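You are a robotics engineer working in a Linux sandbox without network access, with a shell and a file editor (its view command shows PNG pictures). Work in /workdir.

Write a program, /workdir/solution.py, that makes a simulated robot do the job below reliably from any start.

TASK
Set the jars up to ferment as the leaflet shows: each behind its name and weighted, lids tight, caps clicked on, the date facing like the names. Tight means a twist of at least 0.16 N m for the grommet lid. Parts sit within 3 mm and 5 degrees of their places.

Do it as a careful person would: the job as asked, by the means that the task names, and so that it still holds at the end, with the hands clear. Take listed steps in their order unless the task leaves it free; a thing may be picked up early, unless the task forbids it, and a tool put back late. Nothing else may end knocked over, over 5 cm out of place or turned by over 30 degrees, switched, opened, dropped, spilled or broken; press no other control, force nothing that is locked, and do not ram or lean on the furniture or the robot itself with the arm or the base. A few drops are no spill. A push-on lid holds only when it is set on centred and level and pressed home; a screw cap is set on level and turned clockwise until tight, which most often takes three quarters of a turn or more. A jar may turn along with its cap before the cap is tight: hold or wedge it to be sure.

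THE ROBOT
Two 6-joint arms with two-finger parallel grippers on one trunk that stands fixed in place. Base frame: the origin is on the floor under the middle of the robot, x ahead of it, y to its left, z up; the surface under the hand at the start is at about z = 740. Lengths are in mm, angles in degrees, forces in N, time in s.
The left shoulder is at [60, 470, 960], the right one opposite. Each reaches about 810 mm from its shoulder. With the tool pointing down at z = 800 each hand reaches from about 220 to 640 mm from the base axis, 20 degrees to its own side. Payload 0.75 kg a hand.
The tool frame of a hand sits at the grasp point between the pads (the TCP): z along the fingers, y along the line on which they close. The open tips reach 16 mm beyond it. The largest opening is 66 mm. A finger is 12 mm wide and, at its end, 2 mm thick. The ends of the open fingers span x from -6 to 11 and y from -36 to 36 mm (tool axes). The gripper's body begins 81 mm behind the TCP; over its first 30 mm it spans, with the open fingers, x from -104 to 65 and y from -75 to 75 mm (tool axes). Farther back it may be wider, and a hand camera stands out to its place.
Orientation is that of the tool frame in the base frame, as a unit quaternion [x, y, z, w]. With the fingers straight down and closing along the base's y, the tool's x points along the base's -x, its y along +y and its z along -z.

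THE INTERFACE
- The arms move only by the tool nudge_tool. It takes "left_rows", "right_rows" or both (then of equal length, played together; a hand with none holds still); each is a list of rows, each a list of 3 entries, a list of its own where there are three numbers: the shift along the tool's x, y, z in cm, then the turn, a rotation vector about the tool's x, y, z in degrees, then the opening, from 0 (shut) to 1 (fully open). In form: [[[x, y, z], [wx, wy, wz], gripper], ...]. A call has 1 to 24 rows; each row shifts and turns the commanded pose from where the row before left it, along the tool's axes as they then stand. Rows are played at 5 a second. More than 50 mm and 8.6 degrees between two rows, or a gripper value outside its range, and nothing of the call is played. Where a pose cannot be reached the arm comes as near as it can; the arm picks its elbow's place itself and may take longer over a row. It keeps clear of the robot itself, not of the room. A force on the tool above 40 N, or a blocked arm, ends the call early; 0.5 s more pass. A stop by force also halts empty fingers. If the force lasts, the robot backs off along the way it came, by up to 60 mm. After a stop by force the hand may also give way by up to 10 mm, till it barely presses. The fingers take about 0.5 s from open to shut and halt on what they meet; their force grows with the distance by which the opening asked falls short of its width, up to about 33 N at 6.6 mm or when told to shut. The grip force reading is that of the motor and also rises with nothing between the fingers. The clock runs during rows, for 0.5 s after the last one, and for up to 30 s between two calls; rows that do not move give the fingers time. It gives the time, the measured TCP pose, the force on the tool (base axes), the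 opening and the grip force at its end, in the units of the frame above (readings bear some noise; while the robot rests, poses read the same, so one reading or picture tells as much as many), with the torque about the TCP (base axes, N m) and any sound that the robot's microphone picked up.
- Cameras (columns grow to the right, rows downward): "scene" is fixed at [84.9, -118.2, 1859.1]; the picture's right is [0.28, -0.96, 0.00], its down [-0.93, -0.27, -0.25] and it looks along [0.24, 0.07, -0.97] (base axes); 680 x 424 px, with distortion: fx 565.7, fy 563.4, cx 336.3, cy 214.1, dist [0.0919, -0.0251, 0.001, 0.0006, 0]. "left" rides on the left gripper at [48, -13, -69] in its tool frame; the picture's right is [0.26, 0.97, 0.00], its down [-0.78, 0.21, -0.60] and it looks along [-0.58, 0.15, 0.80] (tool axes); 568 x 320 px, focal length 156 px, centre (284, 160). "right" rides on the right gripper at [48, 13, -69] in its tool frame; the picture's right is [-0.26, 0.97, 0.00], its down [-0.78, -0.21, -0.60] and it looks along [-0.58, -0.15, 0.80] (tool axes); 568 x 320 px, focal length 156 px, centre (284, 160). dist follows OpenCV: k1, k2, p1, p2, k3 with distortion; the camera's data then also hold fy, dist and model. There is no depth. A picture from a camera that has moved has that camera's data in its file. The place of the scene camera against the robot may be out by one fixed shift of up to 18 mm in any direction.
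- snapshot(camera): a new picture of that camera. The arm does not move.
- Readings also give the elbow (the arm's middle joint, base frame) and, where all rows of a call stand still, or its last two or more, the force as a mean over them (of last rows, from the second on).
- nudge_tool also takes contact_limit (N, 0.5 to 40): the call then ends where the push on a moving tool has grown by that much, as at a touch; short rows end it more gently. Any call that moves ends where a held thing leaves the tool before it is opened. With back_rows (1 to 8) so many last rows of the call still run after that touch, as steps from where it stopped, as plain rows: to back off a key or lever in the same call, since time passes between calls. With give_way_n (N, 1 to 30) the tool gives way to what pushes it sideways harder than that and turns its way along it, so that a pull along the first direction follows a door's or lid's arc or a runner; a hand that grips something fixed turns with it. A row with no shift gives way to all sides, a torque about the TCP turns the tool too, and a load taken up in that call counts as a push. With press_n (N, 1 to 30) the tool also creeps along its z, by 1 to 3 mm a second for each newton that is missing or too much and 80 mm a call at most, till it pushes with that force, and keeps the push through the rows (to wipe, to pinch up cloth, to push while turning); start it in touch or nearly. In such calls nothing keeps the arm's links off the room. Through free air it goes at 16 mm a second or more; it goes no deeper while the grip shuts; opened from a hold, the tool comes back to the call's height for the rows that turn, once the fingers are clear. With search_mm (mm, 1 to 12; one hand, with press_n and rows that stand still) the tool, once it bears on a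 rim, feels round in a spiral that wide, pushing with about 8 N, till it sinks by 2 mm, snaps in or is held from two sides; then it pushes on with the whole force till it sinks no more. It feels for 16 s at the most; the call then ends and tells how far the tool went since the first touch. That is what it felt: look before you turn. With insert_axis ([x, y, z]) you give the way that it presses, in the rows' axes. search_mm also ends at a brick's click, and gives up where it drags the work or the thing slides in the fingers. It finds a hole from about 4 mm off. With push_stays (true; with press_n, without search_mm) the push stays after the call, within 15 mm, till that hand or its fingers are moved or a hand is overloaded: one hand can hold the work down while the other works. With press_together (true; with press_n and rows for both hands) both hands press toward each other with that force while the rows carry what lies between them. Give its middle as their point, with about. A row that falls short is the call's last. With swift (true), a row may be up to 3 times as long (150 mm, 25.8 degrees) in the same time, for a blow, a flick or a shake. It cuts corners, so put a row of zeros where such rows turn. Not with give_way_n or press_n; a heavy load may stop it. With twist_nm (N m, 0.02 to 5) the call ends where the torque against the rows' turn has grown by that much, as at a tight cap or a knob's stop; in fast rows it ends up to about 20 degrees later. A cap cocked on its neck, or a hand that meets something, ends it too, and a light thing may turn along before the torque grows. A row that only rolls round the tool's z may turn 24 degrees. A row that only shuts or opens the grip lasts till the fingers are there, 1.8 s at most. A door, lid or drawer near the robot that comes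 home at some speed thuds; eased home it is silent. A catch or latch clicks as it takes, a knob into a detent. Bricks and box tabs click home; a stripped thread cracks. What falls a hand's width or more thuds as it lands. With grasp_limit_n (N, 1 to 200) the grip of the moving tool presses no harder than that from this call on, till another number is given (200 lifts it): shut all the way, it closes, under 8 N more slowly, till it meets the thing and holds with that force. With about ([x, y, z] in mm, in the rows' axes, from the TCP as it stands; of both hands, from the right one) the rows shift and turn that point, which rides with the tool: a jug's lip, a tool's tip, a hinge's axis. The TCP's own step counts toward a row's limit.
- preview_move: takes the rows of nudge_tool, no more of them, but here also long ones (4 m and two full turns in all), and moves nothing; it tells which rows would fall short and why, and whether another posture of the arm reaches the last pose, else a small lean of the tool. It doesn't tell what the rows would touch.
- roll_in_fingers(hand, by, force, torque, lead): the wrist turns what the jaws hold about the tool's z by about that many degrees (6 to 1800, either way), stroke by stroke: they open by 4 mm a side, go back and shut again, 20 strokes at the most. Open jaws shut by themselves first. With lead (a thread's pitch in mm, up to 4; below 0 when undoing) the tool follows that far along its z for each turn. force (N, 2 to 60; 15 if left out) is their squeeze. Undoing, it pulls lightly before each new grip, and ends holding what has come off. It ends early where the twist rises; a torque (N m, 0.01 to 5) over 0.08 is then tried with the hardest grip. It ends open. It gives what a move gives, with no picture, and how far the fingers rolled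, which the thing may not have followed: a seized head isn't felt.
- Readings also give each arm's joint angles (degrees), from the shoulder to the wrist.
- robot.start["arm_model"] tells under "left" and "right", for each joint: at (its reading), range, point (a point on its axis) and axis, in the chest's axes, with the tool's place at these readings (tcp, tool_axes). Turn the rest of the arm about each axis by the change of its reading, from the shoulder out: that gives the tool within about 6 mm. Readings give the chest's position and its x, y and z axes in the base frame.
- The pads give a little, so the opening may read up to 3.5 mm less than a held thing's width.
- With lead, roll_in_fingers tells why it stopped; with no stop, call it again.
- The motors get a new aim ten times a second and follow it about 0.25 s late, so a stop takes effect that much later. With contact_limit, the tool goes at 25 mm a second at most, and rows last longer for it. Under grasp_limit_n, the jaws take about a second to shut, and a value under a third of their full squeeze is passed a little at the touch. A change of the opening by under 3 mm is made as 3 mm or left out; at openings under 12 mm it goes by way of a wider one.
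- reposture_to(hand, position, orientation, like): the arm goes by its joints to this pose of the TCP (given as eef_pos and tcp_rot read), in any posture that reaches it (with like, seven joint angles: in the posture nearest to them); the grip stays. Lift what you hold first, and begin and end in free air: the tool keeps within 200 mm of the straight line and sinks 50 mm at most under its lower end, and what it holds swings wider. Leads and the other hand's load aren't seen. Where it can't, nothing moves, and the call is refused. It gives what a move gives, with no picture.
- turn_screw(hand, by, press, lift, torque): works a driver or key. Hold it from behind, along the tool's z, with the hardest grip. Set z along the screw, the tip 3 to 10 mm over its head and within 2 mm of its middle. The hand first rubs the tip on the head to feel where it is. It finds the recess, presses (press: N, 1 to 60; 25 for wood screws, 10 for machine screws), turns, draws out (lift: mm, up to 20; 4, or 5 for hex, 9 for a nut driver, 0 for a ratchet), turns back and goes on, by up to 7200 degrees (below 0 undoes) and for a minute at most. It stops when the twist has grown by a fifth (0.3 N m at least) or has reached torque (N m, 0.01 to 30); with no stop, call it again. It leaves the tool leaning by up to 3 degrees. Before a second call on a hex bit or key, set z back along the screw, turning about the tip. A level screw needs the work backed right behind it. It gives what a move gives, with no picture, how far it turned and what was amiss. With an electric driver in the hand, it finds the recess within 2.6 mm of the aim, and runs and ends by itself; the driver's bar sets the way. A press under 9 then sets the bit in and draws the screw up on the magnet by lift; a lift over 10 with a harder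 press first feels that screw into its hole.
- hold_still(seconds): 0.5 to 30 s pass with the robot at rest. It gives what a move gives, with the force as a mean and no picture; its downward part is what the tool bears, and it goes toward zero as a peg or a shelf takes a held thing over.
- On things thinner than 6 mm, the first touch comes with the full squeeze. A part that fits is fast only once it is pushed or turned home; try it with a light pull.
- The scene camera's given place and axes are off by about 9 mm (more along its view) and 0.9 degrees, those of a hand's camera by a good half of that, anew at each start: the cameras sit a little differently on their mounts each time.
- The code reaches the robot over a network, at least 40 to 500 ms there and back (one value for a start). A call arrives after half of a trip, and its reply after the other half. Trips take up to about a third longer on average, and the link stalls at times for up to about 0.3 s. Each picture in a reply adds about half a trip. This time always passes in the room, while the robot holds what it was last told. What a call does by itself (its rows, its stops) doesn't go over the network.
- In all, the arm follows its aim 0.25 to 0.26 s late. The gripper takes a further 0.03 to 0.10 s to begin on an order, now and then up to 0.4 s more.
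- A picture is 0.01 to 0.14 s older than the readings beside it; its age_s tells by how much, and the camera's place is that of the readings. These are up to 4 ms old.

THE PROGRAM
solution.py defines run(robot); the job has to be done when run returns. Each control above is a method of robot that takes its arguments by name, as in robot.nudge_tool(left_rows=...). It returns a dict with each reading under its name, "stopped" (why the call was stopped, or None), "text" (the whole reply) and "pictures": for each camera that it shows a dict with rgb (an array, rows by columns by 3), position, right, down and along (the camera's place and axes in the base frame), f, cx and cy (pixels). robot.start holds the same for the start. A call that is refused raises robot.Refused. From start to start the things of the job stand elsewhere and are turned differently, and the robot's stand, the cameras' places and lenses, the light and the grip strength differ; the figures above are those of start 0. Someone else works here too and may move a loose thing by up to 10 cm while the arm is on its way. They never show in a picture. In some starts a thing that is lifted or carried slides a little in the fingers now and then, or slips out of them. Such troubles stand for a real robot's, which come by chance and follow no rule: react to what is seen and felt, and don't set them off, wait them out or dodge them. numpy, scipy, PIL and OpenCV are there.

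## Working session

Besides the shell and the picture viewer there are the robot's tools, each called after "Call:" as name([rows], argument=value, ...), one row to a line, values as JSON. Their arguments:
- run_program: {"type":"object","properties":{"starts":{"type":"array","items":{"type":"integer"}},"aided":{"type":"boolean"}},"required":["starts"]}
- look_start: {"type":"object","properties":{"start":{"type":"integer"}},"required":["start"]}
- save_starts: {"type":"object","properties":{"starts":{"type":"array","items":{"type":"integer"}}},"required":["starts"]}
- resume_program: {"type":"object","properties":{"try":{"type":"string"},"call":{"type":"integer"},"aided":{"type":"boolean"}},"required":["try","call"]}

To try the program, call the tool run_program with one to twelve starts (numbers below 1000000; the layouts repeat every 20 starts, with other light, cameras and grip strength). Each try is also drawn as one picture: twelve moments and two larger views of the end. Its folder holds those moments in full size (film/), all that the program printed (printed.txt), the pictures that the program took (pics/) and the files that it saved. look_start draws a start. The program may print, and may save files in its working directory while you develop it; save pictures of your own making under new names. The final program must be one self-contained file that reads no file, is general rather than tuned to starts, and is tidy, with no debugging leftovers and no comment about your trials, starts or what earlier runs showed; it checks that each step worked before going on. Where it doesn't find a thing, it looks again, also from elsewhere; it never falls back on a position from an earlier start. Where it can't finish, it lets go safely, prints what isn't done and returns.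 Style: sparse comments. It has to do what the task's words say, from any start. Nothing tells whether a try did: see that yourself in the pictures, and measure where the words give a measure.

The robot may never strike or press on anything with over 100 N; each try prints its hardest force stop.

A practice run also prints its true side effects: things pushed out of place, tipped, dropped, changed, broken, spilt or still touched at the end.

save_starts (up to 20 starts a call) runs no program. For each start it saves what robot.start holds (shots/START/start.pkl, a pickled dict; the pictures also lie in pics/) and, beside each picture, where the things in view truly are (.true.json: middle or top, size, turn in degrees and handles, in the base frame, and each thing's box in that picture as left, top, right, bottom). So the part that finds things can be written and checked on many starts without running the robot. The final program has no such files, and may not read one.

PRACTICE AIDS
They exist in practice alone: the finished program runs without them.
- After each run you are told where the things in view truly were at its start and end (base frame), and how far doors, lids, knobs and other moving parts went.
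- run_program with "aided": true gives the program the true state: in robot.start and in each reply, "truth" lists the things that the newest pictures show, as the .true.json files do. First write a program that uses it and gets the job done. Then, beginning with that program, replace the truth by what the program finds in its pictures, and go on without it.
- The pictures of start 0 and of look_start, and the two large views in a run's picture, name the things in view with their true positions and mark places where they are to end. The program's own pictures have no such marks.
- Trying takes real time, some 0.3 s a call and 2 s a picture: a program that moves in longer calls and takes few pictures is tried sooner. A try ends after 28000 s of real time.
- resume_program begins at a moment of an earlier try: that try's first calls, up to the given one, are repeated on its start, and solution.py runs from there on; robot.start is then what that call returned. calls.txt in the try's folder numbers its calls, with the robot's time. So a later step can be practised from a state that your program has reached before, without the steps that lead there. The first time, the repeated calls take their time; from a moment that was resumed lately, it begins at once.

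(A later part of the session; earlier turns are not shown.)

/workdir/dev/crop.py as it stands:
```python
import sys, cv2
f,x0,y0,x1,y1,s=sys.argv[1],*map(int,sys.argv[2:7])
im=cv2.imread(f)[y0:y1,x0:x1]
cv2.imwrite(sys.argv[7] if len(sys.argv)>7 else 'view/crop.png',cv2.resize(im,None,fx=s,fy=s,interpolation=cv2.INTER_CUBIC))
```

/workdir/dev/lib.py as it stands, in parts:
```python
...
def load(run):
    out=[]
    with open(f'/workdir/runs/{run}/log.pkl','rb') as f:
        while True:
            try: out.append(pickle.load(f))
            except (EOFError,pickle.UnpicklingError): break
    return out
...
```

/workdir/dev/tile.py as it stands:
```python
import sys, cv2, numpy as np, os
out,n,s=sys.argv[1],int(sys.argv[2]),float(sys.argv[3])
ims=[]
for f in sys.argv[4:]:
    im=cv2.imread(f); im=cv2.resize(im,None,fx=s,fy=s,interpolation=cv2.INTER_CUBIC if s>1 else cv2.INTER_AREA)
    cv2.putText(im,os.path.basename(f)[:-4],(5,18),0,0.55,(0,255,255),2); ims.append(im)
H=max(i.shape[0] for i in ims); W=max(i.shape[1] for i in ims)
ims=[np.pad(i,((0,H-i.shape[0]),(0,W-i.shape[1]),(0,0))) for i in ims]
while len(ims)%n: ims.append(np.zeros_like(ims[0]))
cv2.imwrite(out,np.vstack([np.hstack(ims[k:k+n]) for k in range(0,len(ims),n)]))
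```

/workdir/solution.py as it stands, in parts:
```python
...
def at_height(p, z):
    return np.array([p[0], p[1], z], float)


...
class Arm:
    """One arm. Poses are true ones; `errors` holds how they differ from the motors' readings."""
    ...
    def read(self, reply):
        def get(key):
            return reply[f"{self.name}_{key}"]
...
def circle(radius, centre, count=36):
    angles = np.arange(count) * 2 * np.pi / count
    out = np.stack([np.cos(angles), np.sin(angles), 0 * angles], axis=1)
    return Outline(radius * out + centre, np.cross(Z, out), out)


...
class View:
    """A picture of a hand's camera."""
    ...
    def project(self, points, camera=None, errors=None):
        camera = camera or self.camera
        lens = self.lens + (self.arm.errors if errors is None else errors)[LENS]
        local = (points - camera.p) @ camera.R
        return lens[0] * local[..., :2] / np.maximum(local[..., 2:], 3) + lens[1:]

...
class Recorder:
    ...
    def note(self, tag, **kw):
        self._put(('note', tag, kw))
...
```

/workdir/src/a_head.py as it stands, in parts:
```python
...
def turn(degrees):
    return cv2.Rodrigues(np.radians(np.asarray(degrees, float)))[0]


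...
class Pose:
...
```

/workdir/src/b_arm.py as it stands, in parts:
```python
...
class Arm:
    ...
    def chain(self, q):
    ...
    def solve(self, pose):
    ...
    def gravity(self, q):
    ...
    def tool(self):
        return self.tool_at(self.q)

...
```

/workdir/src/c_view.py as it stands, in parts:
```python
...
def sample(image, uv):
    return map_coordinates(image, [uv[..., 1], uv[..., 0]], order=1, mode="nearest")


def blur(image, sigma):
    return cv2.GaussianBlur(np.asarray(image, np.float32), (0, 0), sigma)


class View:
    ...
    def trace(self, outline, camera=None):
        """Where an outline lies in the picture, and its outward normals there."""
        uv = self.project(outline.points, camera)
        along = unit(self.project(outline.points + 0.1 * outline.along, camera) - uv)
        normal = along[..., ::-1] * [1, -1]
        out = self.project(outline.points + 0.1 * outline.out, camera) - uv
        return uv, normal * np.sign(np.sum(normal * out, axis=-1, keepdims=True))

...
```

```bash
cd /workdir && ls runs/007_start0 runs/007_start0/pics runs/007_start1/pics | head -120; cat runs/007_start0/printed.txt; cat dev/a12.py; nproc; free -g
```

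```text
runs/007_start0:
calls.txt
film
film.png
log.pkl
pics
printed.txt
solution.py

runs/007_start0/pics:
000_left.json
000_left.png
000_right.json
000_right.png
000_scene.json
000_scene.png
003_left.json
003_left.png
006_left.json
006_left.png
008_left.json
008_left.png
011_left.json
011_left.png
013_left.json
013_left.png
016_left.json
016_left.png
018_left.json
018_left.png
028_left.json
028_left.png
032_left.json
032_left.png
039_left.json
039_left.png
044_left.json
044_left.png
054_left.json
054_left.png
064_left.json
064_left.png
074_left.json
074_left.png
083_left.json
083_left.png
090_left.json
090_left.png
097_left.json
097_left.png
101_right.json
101_right.png
103_right.json
103_right.png
106_right.json
106_right.png
108_right.json
108_right.png
111_right.json
111_right.png
113_right.json
113_right.png
116_right.json
116_right.png
125_right.json
125_right.png
132_right.json
132_right.png
138_right.json
138_right.png
142_right.json
142_right.png
147_right.json
147_right.png
156_right.json
156_right.png

runs/007_start1/pics:
000_left.json
000_left.png
000_right.json
000_right.png
000_scene.json
000_scene.png
003_left.json
003_left.png
006_left.json
006_left.png
008_left.json
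008_left.png
011_left.json
011_left.png
013_left.json
013_left.png
016_left.json
016_left.png
018_left.json
018_left.png
026_left.json
026_left.png
030_left.json
030_left.png
038_left.json
038_left.png
045_left.json
045_left.png
055_left.json
055_left.png
065_left.json
065_left.png
070_left.json
070_left.png
079_left.json
079_left.png
088_left.json
088_left.png
098_left.json
098_left.png
102_right.json
102_right.png
left [204, 173, 185, 170, 146, 149, 146] [300.  50.   0.] 0.31 [-0.7  -0.08  0.2   3.26  0.77  4.11  5.56  3.39  2.45 -0.67  0.32  0.12  9.2   2.07 -3.65 -0.11  0.22 -0.04 -0.01 -0.04]
carrot [ 0.63  0.05 -0.15] 9.8 [ 0.05  0.3   0.77 -0.65  0.27  0.3 ]
carrot [-0.39 -0.18  1.31] 1.7 [ 0.03  0.41  0.88 -0.68 -0.07  0.05]
no reach carrot
chili [-0.37 -0.04  0.91] 6.5 [-0.04  0.72  0.73 -0.37 -0.18 -0.08]
chili [-0.33  0.32 -0.68] 3.2 [ 0.06  0.65  0.65 -0.36  0.05  0.06]
green [ 0.31 -0.27  0.21] 9.8 [ 0.02  0.62  0.87  0.02 -0.16 -0.22]
green [ 0.37 -0.04  0.48] 9.8 [-0.01  0.49  0.88  0.06 -0.06 -0.2 ]
no reach green
weight [-1.36 -0.47  0.16] 9.8 [ 0.01  0.47  0.36 -0.24  0.25 -0.13]
weight [ 0.04 -0.39 -0.78] 9.9 [-0.13  0.49  0.62 -0.08  0.05 -0.43]
no reach weight
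lid [0.43 0.2  1.21] 4.9 [ 0.04  0.4   1.29  0.26 -0.37 -0.37]
lid [-0.56  0.15  0.16] 6.5 [-0.05  0.54  1.21  0.21 -0.18 -0.45]
no reach lid
right [154, 158, 177, 166, 116, 145, 122] [300.  50.  -0.] 0.23 [ 0.56  0.37 -0.05 -0.4   2.19 -0.66 10.8  -1.69  2.28  0.88  0.17  0.22 -2.88 -1.53  1.11 -0.16 -0.3   0.14 -0.02 -0.02]
slate [-0.29 -0.17  0.94] 9.8 [-0.09  1.    0.33 -0.52  0.33 -0.14]
slate [-0.07  0.13  0.3 ] 6.5 [ 0.05  0.94  0.47 -0.54  0.25  0.27]
airlock [ 0.14  0.42 -0.62] 4.9 [-0.03  0.65  0.54 -1.12  0.31  0.3 ]
airlock [-0.33 -0.07  1.23] 3.3 [ 0.02  0.72  0.25 -1.35  0.53  0.46]
no reach airlock
cap [-0.13  0.02 -0.82] 3.2 [ 0.03  0.8   0.39 -0.62  0.29  0.43]
cap [-0.03  1.21  0.65] 9.7 [-0.07  0.66  0.39 -0.59  0.53  0.36]
from lib import *
from scipy.optimize import least_squares
from scipy.ndimage import map_coordinates
import io,contextlib
with contextlib.redirect_stdout(io.StringIO()):
    src=open('a10.py').read().split("for mode in")[0]; exec(src)
K={}
for run,h,SS,g in D:
    mode='gb'; n=19; pr=np.r_[[.2]*6,[1.5]*3,[.15]*3,[5.]*4,[1]*3]
    L=[np.linalg.cholesky(np.linalg.inv(x['cov']+np.diag([.04,.04,.04,.2,.2,.2])**2)).T for x in SS]
    o=least_squares(lambda v:np.r_[np.concatenate([l@(pred(x,v,mode)-x['p']) for x,l in zip(SS,L)]),v*pr],np.zeros(n),loss='soft_l1')
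    K[run[4:],h]=(o.x[6:12],np.linalg.inv(o.jac.T@o.jac)[6:12,6:12],g[7:10]); print(run,h,o.x[6:12],np.sqrt(np.diag(K[run[4:],h][1])))
def pj(h,m,P,c):
    R=Rot.from_rotvec(m[:3],degrees=True).as_matrix()@Rot.from_rotvec(MT[h][1],degrees=True).as_matrix(); X=(P-MT[h][0]-m[3:6])@R
    return (156.4+c[0])*X[:,:2]/X[:,2:]+[283.5+c[1],159.5+c[2]]
def pts(G,o,sg):
    P=G.reshape(-1,3).copy(); P[:,1]=sg*(P[:,1]+o/2); return P
m,_,c=K['start0','right']
ob={1:[(343,111),(342,127),(440,292),(480,119)],-1:[(233,139),(239,151),(201,297),(130,193)]}
G=least_squares(lambda G:np.concatenate([(pj('right',m,pts(G,65.9,s),c)-ob[s]).ravel() for s in ob]),np.array([6,0,16,-6,0,16,-20,0,-50,20,10,-20.])).x
print(G.reshape(-1,3))
G=np.array([5.3,-.2,16,-1.5,0,16.8,-23.5,6.3,-46,18.1,21.5,-30,7.8,2.5,16.])
LINES=[(0,1,.2,.8,4),(1,2,.04,.95,16),(4,3,.08,.8,10)]
def model(G,o):
    P=[];T=[];N=[]
    for sg in(1,-1):
        Q=pts(G,o,sg); mid=Q[[0,1,2,3]].mean(0)
        for a,b,s0,s1,n in LINES:
            s=np.linspace(s0,s1,n)[:,None]; P.append(Q[a]*(1-s)+Q[b]*s); T.append(np.tile(Q[b]-Q[a],(n,1))); N.append(np.tile(mid,(n,1)))
    return map(np.vstack,(P,T,N))
def meas(x,m,c,G,w):
    h=x['cam']; P,T,M=model(G,x['o']); u=pj(h,m,P,c); d=pj(h,m,P+T*.01,c)-u; n=np.c_[d[:,1],-d[:,0]]; n/=np.linalg.norm(n,axis=1)[:,None]
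    n*=np.sign(((u-pj(h,m,M,c))*n).sum(1))[:,None]
    im=cv2.GaussianBlur(x['pic']['rgb'].max(2).astype(np.float32),(0,0),.6)
    s=np.arange(-w-1,w+1.01,.25); uv=u[:,None]+s[None,:,None]*n[:,None]; pr=map_coordinates(im,[uv[...,1],uv[...,0]],order=1,mode='nearest')
    g=pr[:,8:]-pr[:,:-8]; s=s[4:-4]; k=g.argmax(1); kk=np.clip(k,2,len(s)-3); i=np.arange(len(k)); a,b,cc=g[i,kk-2],g[i,kk],g[i,kk+2]
    off=s[kk]+.25*(a-cc)/(a-2*b+cc-1e-9); x['e']=(u+off[:,None]*n,n,(k==kk)&(b>20)&(pr[:,0]<80))
X={}
for k in K:
    s,S=shots('005_'+k[0]); X[k]=[x for x in S if x['cam']==k[1] and x['st'][k[1]+'_opening']>25]
    for x in X[k]: x['o']=x['st'][k[1]+'_opening']
v=np.r_[G,np.concatenate([K[k][0] for k in K])]
def res(v,prior=True):
    out=[]
    for i,k in enumerate(K):
        m=v[15+6*i:21+6*i]
        for x in X[k]:
            q,n,ok=x['e']; P,_,_=model(v[:15],x['o']); out.append(((pj(k[1],m,P,K[k][2])-q)*n).sum(1)[ok]/.4)
        if prior: out.append(np.linalg.cholesky(np.linalg.inv(K[k][1])).T@(m-K[k][0]))
    if prior: out.append((v[:15]-G)*np.array([1,1,1,1,1,1,.1,.1,300,.1,.1,300,.3,.3,300]))
    return np.concatenate(out)
for w in(6,4,2,2):
    for i,k in enumerate(K):
        for x in X[k]: meas(x,v[15+6*i:21+6*i],K[k][2],v[:15],w)
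    v=least_squares(res,v,loss='soft_l1').x; r=res(v,False)*.4; print(w,len(r),np.median(abs(r)),np.percentile(abs(r),90))
print(v[:15].reshape(-1,3))
for i,k in enumerate(K): print(k,v[15+6*i:21+6*i],v[15+6*i:21+6*i]-K[k][0])
ims=[]
for i,k in enumerate(K):
  if i in(1,4):
    for x in X[k][0:3:2]:
        im=x['pic']['rgb'][...,::-1]; im=cv2.resize((255*(im/255)**.6).astype(np.uint8)[80:,100:500],None,fx=2,fy=2,interpolation=cv2.INTER_CUBIC)
        P,_,_=model(v[:15],x['o'])
        for u,ok in zip(pj(k[1],v[15+6*i:21+6*i],P,K[k][2]),x['e'][2]): cv2.circle(im,tuple(np.int32((u-[99.5,79.5])*2)),1,(0,255,0) if ok else (0,0,255),-1)
        ims.append(im)
cv2.imwrite('../view/t.png',np.vstack([np.hstack(ims[:2]),np.hstack(ims[2:])]))
2
               total        used        free      shared  buff/cache   available
Mem:               3           0           3           0           0           3
Swap:              0           0           0
```

View /workdir/start0/pics/000_scene.png

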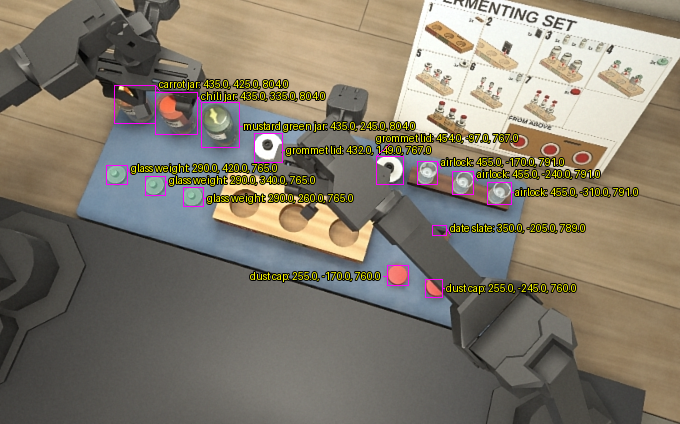

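```bash
cd /workdir && P=runs/007_start0/pics; python dev/tile.py view/t1.png 3 1 $P/028_left.png $P/032_left.png $P/039_left.png $P/044_left.png $P/054_left.png $P/064_left.png $P/074_left.png $P/083_left.png $P/090_left.png $P/097_left.png $P/125_right.png $P/132_right.png $P/138_right.png $P/142_right.png $P/156_right.png
```

```text
(no output)
```

View /workdir/view/t1.png

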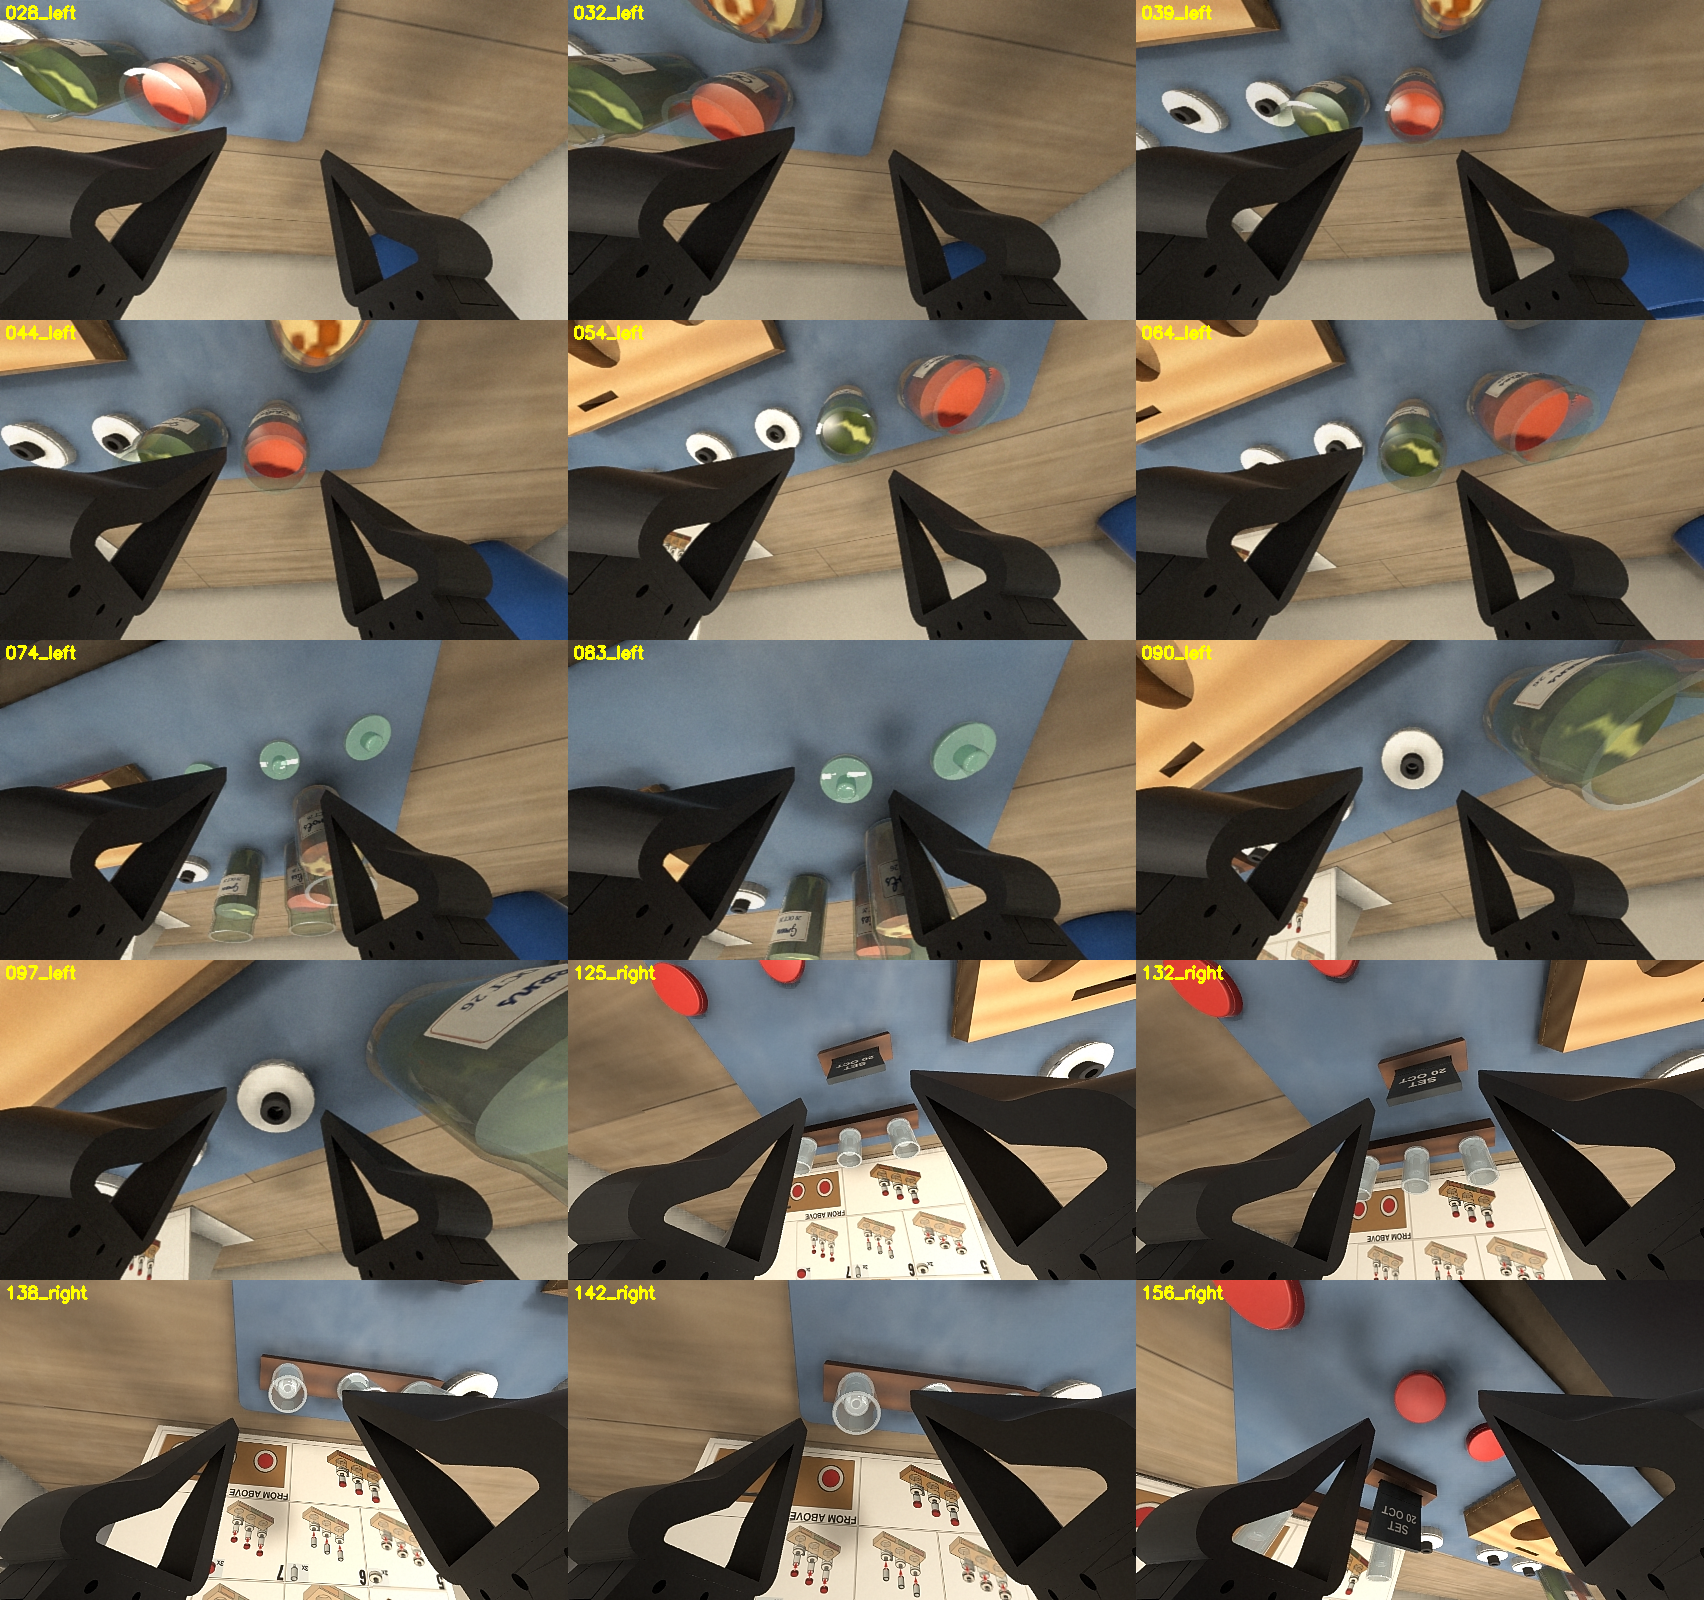

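```bash
cd /workdir && cat > dev/build.sh <<'E'
#!/bin/sh
# build.sh [dev files]: concatenates the sources into solution.py
cd /workdir && cat src/[a-y]_*.py "$@" > solution.py && python -c "import ast;ast.parse(open('solution.py').read())"
E
chmod +x dev/build.sh
cat > dev/env.py <<'E'
import glob, sys, os
sys.path.insert(0,'/workdir/dev')
from lib import load
exec(''.join(open(f).read() for f in sorted(glob.glob('/workdir/src/[a-y]_*.py'))))
np.set_printoptions(precision=2,suppress=True,linewidth=200)
class Fake:
    def __init__(s,start): s.start=start
def noted_views(run):
    L=load(run); start=L[0][2]; out=[]; n=0
    for name,kw,r in L[1:]:
        if name=='note':
            if kw=='view':
                arm=Arm(Fake(start),r['arm']); arm.errors=r['errors']
                v=View(arm,pic,r['q'],r['opening']); v.note=r; v.n=n; v.truth=truth; out.append(v)
            continue
        if name=='refused': continue
        n+=1
        if name=='snapshot': pic=r['pictures'][kw['camera']]; truth=r.get('truth')
    return start,out
def big(v,centre,half,s,gamma=0.8):
    u=v.project(np.array(centre,float)).round().astype(int); x0,y0=u[0]-half,u[1]-half
    im=np.pad(v.rgb,((400,400),(400,400),(0,0)))[y0+400:y0+400+2*half,x0+400:x0+400+2*half]
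    im=cv2.resize((255*(im/255)**gamma).astype(np.uint8)[...,::-1],None,fx=s,fy=s,interpolation=cv2.INTER_CUBIC)
    def dots(P,col=(0,255,255)):
        for p in (v.project(P)-[x0,y0]+.5)*s-.5: cv2.circle(im,tuple(np.int32(p.round())),1,col,-1)
    return im,dots
def tile(ims,n,out='/workdir/view/t.png'):
    H=max(i.shape[0] for i in ims); W=max(i.shape[1] for i in ims)
    ims=[np.pad(i,((0,H-i.shape[0]),(0,W-i.shape[1]),(0,0))) for i in ims]
    while len(ims)%n: ims.append(np.zeros_like(ims[0]))
    cv2.imwrite(out,np.vstack([np.hstack(ims[k:k+n]) for k in range(0,len(ims),n)]))
E
cat > dev/p1.py <<'E'
from env import *
s,V=noted_views('007_start0')
for v in V: print(v.n,v.note['name'],v.note['c'],v.camera.p)
T=s['truth']
def P(name,k=0): return np.array(sorted([t['centre'] for t in T if name in t['name']],key=lambda c:-c[1])[k])
ims=[]
for i,name,k,rings,z,half in((5,'green',0,[(28,754),(28,854)],810,62),(5,'chili',0,[(28,754),(28,854)],820,62),(9,'lid',0,[(28,754),(28,770),(8,781)],770,50),(7,'weight',1,[(19,754),(19,762),(6,776)],765,41),(13,'airlock',2,[(16,824),(16,790)],800,41),(15,'cap',1,[(19,754),(19,766)],760,41)):
    v=V[i]; c=P(name,k); im,dots=big(v,at_height(c,z),half,500//(2*half))
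    for r,zz in rings: dots(circle(r,at_height(c,zz),24).points)
    ims.append(im)
tile(ims,3)
E
cd dev && python p1.py
```

```text
23 carrot [435. 425. 804.] [387.59 419.98 972.53]
26 carrot [435. 425. 804.] [376.69 421.09 949.27]
32 chili [435. 335. 804.] [387.04 340.87 973.37]
36 chili [435. 335. 804.] [377.57 344.63 947.6 ]
44 green [435. 245. 804.] [389.35 260.58 972.87]
52 green [435. 245. 804.] [380.63 264.72 947.9 ]
60 weight [290. 340. 765.] [234.   358.36 903.16]
68 weight [290. 340. 765.] [235.25 358.53 862.06]
73 lid [432. 149. 767.] [382.45 178.62 904.03]
79 lid [432. 149. 767.] [381.58 178.92 867.83]
102 slate [ 350. -205.  789.] [ 304.72 -193.54  949.79]
108 slate [ 350. -205.  789.] [ 304.61 -194.04  914.  ]
113 airlock [ 455. -310.  791.] [ 409.53 -316.07  948.16]
117 airlock [ 455. -310.  791.] [ 407.8  -317.37  914.68]
121 cap [ 255. -245.  760.] [ 217.78 -272.21  898.49]
129 cap [ 255. -245.  760.] [ 217.86 -271.05  874.51]
```

View /workdir/view/t.png

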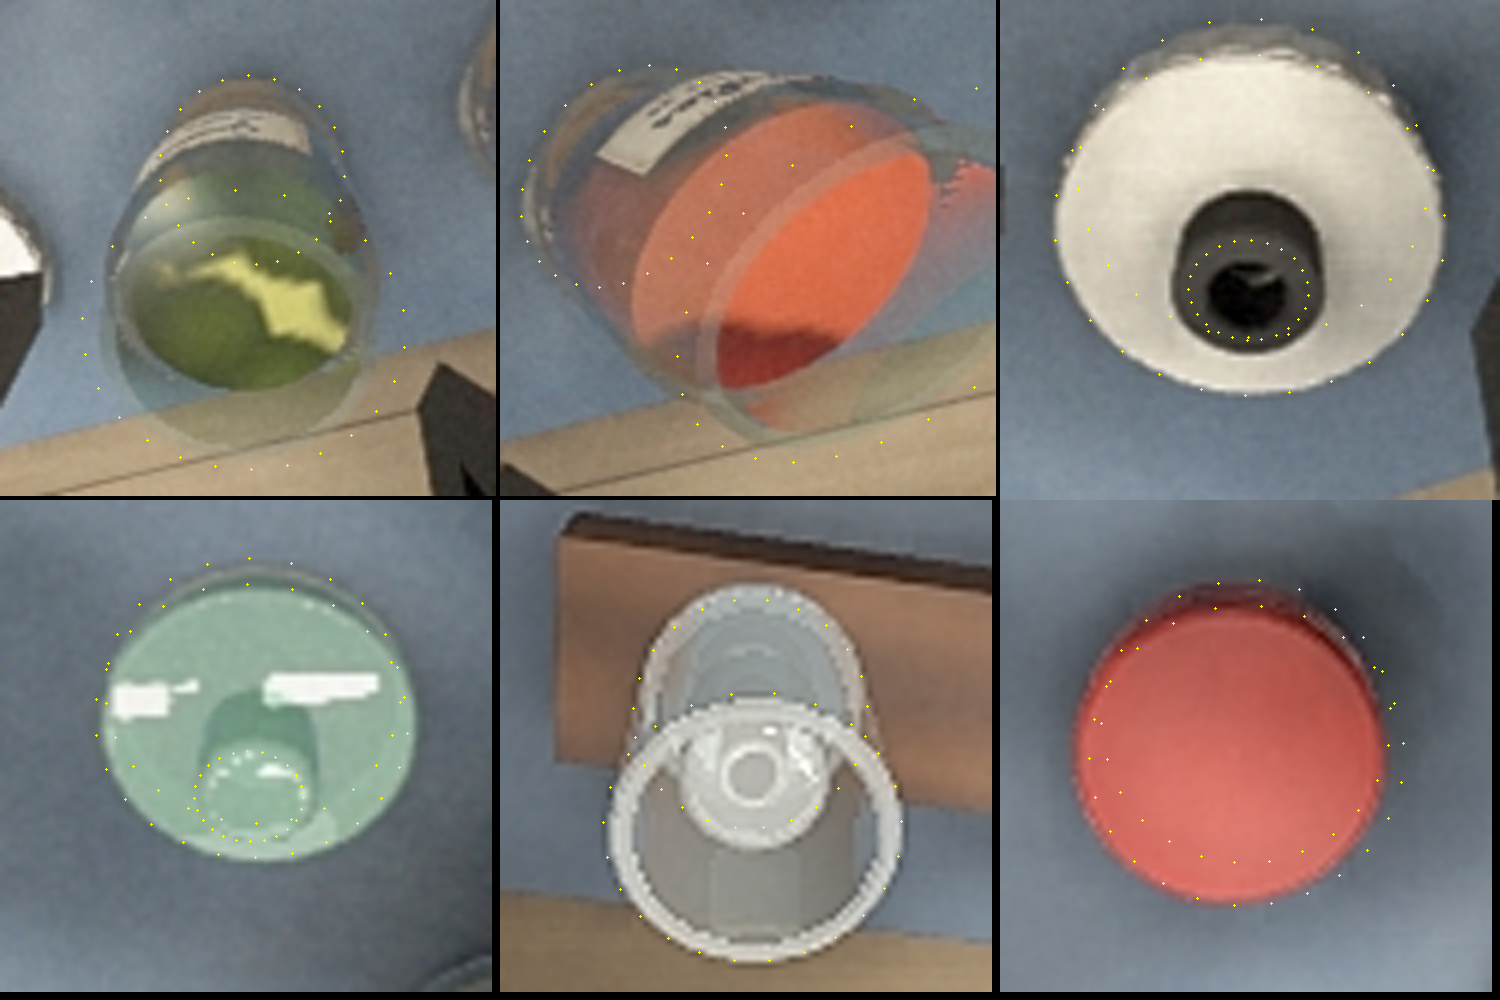

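```bash
cd /workdir/dev && cat > p2.py <<'E'
from env import *
import matplotlib; matplotlib.use('Agg')
E
python p2.py; cat > p2.py <<'E'
from env import *
s,V=noted_views('007_start0'); T=s['truth']
def P(name,k=0): return np.array(sorted([t['centre'] for t in T if name in t['name']],key=lambda c:-c[1])[k])
def ringmap(views,c,rs,zs):
    M=np.zeros((len(zs),len(rs))); 
    for v in views:
        img=[blur(v.rgb[...,k],.5) for k in range(3)]
        for i,z in enumerate(zs):
            for j,r in enumerate(rs):
                uv,n=v.trace(circle(r,at_height(c,z),60)); ok=sample(v.hidden.astype('f'),uv)==0
                if ok.sum()<8: continue
                g=np.sqrt(sum((sample(im,uv+.6*n)-sample(im,uv-.6*n))**2 for im in img))
                M[i,j]+=np.mean(np.minimum(g,25)[ok])
    return M
ims=[]
for name,k,idx,rs,zs in(('green',0,[2,3,4,5,8],np.arange(18,31,.25),np.arange(750,860,1)),('chili',0,[0,1,2,3,4,5],np.arange(18,31,.25),np.arange(750,860,1)),('lid',0,[8,9,4,5],np.arange(3,31,.5),np.arange(750,790,.4)),('weight',1,[6,7],np.arange(3,22,.4),np.arange(750,790,.4)),('airlock',2,[12,13,10,11],np.arange(3,19,.3),np.arange(770,830,.6))):
    M=ringmap([V[i] for i in idx],P(name,k),rs,zs)
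    from scipy.ndimage import maximum_filter
    pk=np.argwhere((M==maximum_filter(M,5))&(M>M.max()*.55)); print(name,sorted([(round(M[i,j]/M.max(),2),round(rs[j],1),round(zs[i],1)) for i,j in pk],reverse=True)[:9])
    im=cv2.applyColorMap((255*M/M.max()).astype('uint8')[::-1],cv2.COLORMAP_JET); im=cv2.resize(im,(280,550),interpolation=cv2.INTER_NEAREST); ims.append(im)
tile(ims,5)
E
python p2.py | sed 's/np.float64//g'; cd ..; python dev/crop.py runs/007_start0/pics/074_left.png 180 110 400 320 4 view/c1.png;python dev/crop.py runs/007_start0/pics/125_right.png 200 50 380 230 5 view/c2.png;  python dev/tile.py view/t1.png 2 1 view/c1.png view/c2.png
```

```text
green [((1.0), (25.0), np.int64(831)), ((0.86), (28.2), np.int64(825)), ((0.82), (21.2), np.int64(855)), ((0.73), (27.5), np.int64(836)), ((0.71), (28.2), np.int64(799)), ((0.71), (26.8), np.int64(835)), ((0.7), (28.5), np.int64(836)), ((0.69), (24.0), np.int64(851)), ((0.66), (24.5), np.int64(855))]
chili [((1.0), (24.8), np.int64(831)), ((0.73), (28.0), np.int64(826)), ((0.61), (20.8), np.int64(855)), ((0.61), (20.8), np.int64(837)), ((0.58), (22.2), np.int64(853)), ((0.56), (28.2), np.int64(802)), ((0.56), (26.0), np.int64(813)), ((0.56), (23.8), np.int64(855)), ((0.55), (27.5), np.int64(811))]
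lid [((1.0), (27.5), (771.2)), ((1.0), (27.5), (770.8)), ((1.0), (27.5), (770.4)), ((1.0), (27.5), (770.0)), ((0.97), (5.5), (782.0)), ((0.96), (10.0), (782.4)), ((0.91), (12.0), (777.2)), ((0.88), (11.0), (773.6)), ((0.81), (3.0), (776.8))]
weight [((1.0), (19.0), (762.8)), ((0.78), (6.2), (762.4)), ((0.78), (3.4), (768.8)), ((0.76), (5.4), (774.4)), ((0.71), (4.6), (758.0)), ((0.62), (5.4), (777.2)), ((0.61), (17.4), (758.4)), ((0.61), (7.0), (777.2)), ((0.57), (9.4), (782.0))]
airlock [((1.0), (15.3), (824.6)), ((0.99), (15.0), (822.2)), ((0.85), (15.6), (782.0)), ((0.78), (9.3), (807.8)), ((0.75), (7.5), (817.4)), ((0.74), (13.5), (782.6)), ((0.68), (10.2), (771.8)), ((0.67), (3.6), (814.4)), ((0.65), (16.2), (790.4))]Traceback (most recent call last):
  File "/workdir/dev/p2.py", line 2, in <module>
    import matplotlib; matplotlib.use('Agg')
    ^^^^^^^^^^^^^^^^^
ModuleNotFoundError: No module named 'matplotlib'
```

View /workdir/view/t1.png

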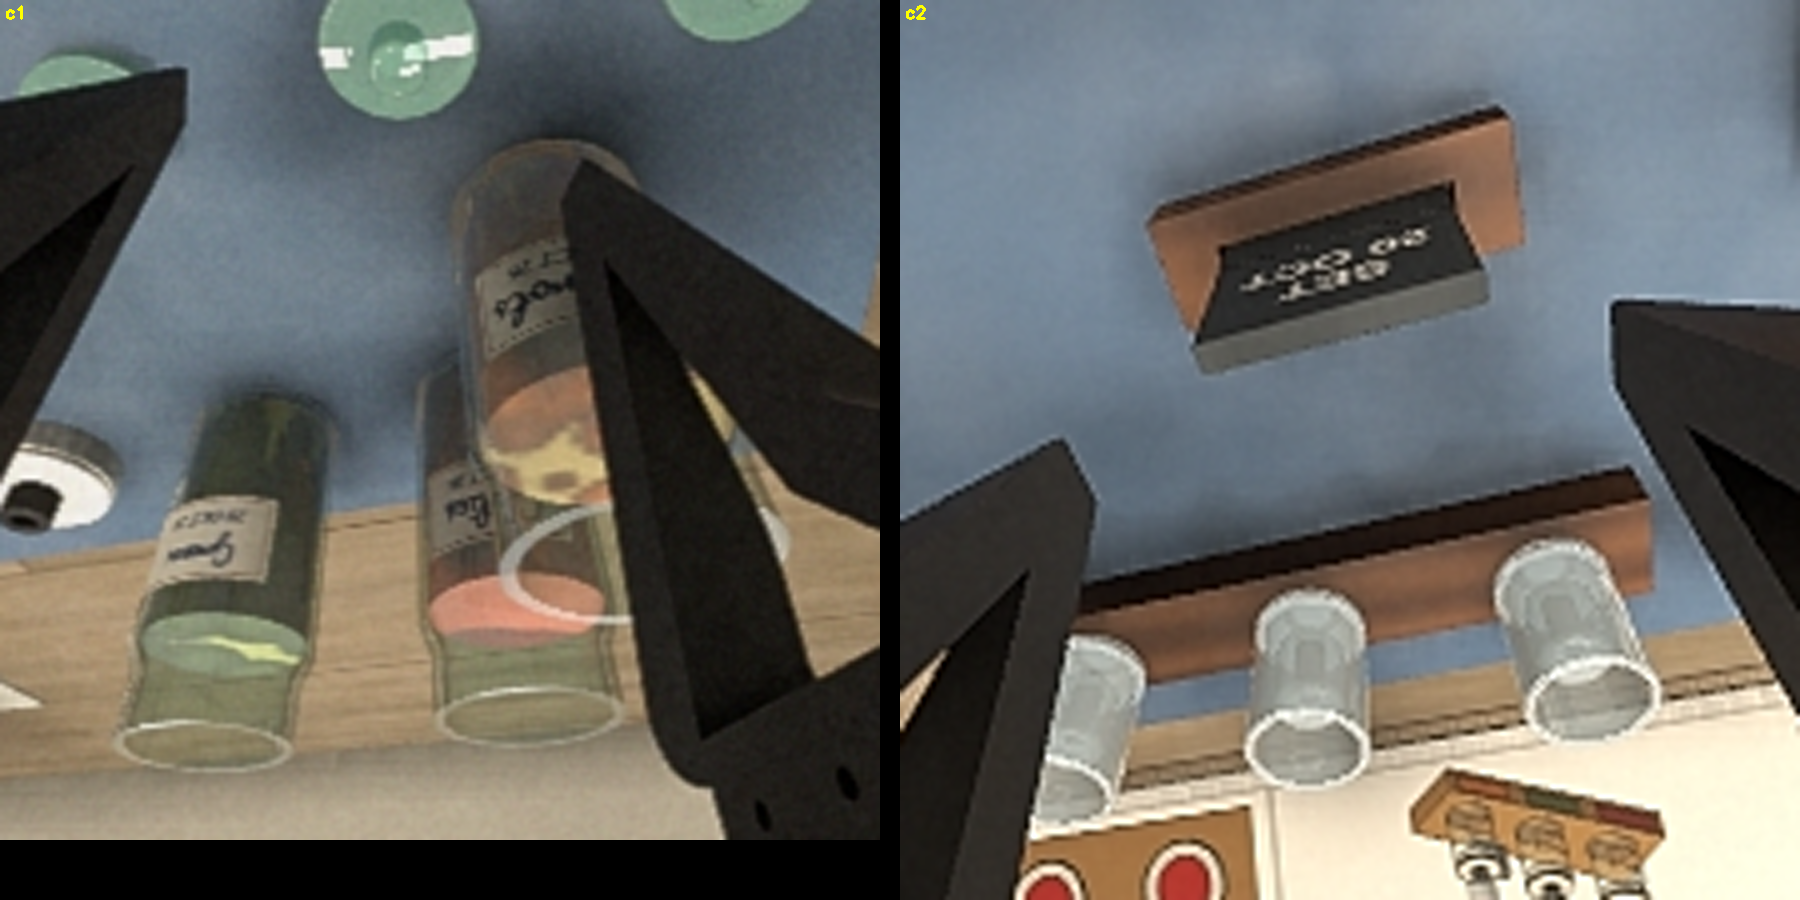

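```bash
cd /workdir/dev && cat > k1.py <<'E'
from env import *
for run in('007_start0','007_start1','006_start4'):
  L=load(run); start=L[0][2]
  for h in('left','right'):
    arm=Arm(Fake(start),h); cmd=arm.chain(arm.q)[0]; D=[];TQ=[];G=[]
    for name,kw,r in L[1:]:
        if name!='nudge_tool' or h+'_rows' not in kw: continue
        for p,w,g in kw[h+'_rows']: cmd=cmd@Pose(np.array(p)*10,turn(w))
        arm.read(r); tool,axes,pts=arm.chain(arm.q)
        f=np.array(r[h+'_contact_force']); tq=np.array([axes[j]@(np.cross((tool.p-pts[j])/1000,f)+arm.torque) for j in range(6)])
        D.append(arm.solve(cmd)-arm.q); TQ.append(tq); G.append(arm.gravity(arm.q))
    D,TQ,G=map(np.array,(D,TQ,G)); print(run,h,len(D))
    for j in range(6):
        A=np.c_[TQ[:,j],G[:,j],np.ones(len(D))]; c=np.linalg.lstsq(A,D[:,j],rcond=None)[0]
        print('  j',j,'deg/Nm, sag, const',c.round(3),'res',np.std(A@c-D[:,j]).round(2),'sd',D[:,j].std().round(2),'tq sd',TQ[:,j].std().round(2),'tq mean',TQ[:,j].mean().round(2))
E
python k1.py; cd ..; python dev/crop.py runs/007_start0/film.png 0 0 3000 3000 1 view/crop.png; python -c "
import cv2;print(cv2.imread('runs/007_start0/film.png').shape)"; ls runs/007_start0/film
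```

```text
007_start0 left 62
  j 0 deg/Nm, sag, const [-0.07  0.    0.17] res 0.2 sd 0.2 tq sd 0.18 tq mean -0.09
  j 1 deg/Nm, sag, const [-0.27 -0.14  0.87] res 0.33 sd 0.39 tq sd 0.33 tq mean -0.3
  j 2 deg/Nm, sag, const [-0.37  0.04  0.44] res 0.38 sd 0.42 tq sd 0.46 tq mean -0.29
  j 3 deg/Nm, sag, const [ 0.55  0.86 -0.03] res 0.41 sd 0.41 tq sd 0.08 tq mean -0.06
  j 4 deg/Nm, sag, const [ 0.06 -0.35 -0.29] res 0.31 sd 0.31 tq sd 0.24 tq mean -0.05
  j 5 deg/Nm, sag, const [-6.38  0.   -0.01] res 0.36 sd 0.41 tq sd 0.03 tq mean -0.02
007_start0 right 38
  j 0 deg/Nm, sag, const [-0.17  0.    0.11] res 0.21 sd 0.21 tq sd 0.27 tq mean -0.06
  j 1 deg/Nm, sag, const [-0.01 -0.06  0.8 ] res 0.35 sd 0.36 tq sd 0.37 tq mean -0.27
  j 2 deg/Nm, sag, const [-0.38 -0.24  0.85] res 0.29 sd 0.44 tq sd 0.71 tq mean -0.22
  j 3 deg/Nm, sag, const [ 0.91  1.08 -0.46] res 0.38 sd 0.39 tq sd 0.09 tq mean -0.04
  j 4 deg/Nm, sag, const [-0.05 -0.54  0.11] res 0.22 sd 0.23 tq sd 0.45 tq mean 0.02
  j 5 deg/Nm, sag, const [-4.94  0.    0.39] res 0.34 sd 0.37 tq sd 0.03 tq mean -0.02
007_start1 left 63
  j 0 deg/Nm, sag, const [0.05 0.   0.25] res 0.17 sd 0.17 tq sd 0.31 tq mean -0.04
  j 1 deg/Nm, sag, const [-0.27 -0.24  1.77] res 0.63 sd 0.72 tq sd 0.47 tq mean -0.31
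  j 2 deg/Nm, sag, const [-0.28  0.05  0.38] res 0.51 sd 0.54 tq sd 0.69 tq mean -0.28
  j 3 deg/Nm, sag, const [-0.74 -0.7  -0.47] res 0.63 sd 0.64 tq sd 0.11 tq mean -0.02
  j 4 deg/Nm, sag, const [ 0.04 -0.1  -0.13] res 0.38 sd 0.38 tq sd 0.56 tq mean -0.1
  j 5 deg/Nm, sag, const [-1.45  0.    0.34] res 0.57 sd 0.57 tq sd 0.03 tq mean -0.02
007_start1 right 36
  j 0 deg/Nm, sag, const [-0.32  0.    0.1 ] res 0.23 sd 0.24 tq sd 0.21 tq mean -0.09
  j 1 deg/Nm, sag, const [-0.45 -0.04  0.45] res 0.39 sd 0.42 tq sd 0.33 tq mean -0.25
  j 2 deg/Nm, sag, const [-0.36 -0.3   1.04] res 0.24 sd 0.39 tq sd 0.6 tq mean -0.24
  j 3 deg/Nm, sag, const [ 2.    0.59 -0.43] res 0.48 sd 0.52 tq sd 0.1 tq mean -0.05
  j 4 deg/Nm, sag, const [ 0.24  0.53 -0.03] res 0.21 sd 0.22 tq sd 0.31 tq mean -0.04
  j 5 deg/Nm, sag, const [-5.09  0.    0.34] res 0.41 sd 0.45 tq sd 0.04 tq mean -0.02
006_start4 left 0
(1000, 1280, 3)
00_0s.png
01_22s.png
02_36s.png
03_53s.png
04_65s.png
05_84s.png
06_97s.png
07_114s.png
08_131s.png
09_155s.png
10_173s.png
11_200s.pngTraceback (most recent call last):
  File "/workdir/dev/k1.py", line 14, in <module>
    A=np.c_[TQ[:,j],G[:,j],np.ones(len(D))]; c=np.linalg.lstsq(A,D[:,j],rcond=None)[0]
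            ~~^^^^^
IndexError: too many indices for array: array is 1-dimensional, but 2 were indexed
```

```bash
cd /workdir/dev && cat > p3.py <<'E'
from env import *
s,V=noted_views('007_start0')
ims=[]
for i in (14,15,6,7):
    v=V[i]; im=np.ascontiguousarray((255*(v.rgb/255)**.5).astype('uint8')[...,::-1])
    for x,z,col in((175,833,(0,255,255)),(175,740,(0,255,0)),(190,754,(0,0,255)),(175,780,(255,0,255))):
        P=np.array([[x,y,z] for y in range(-500,600,8)],float); ok=((P-v.camera.p)@v.camera.R)[:,2]>10
        for p in v.project(P[ok]): cv2.circle(im,tuple(np.int32(p.round())),0,col,-1)
    ims.append(cv2.resize(im,None,fx=1.4,fy=1.4))
tile(ims,2)
E
python p3.py
```

```text
(no output)
```

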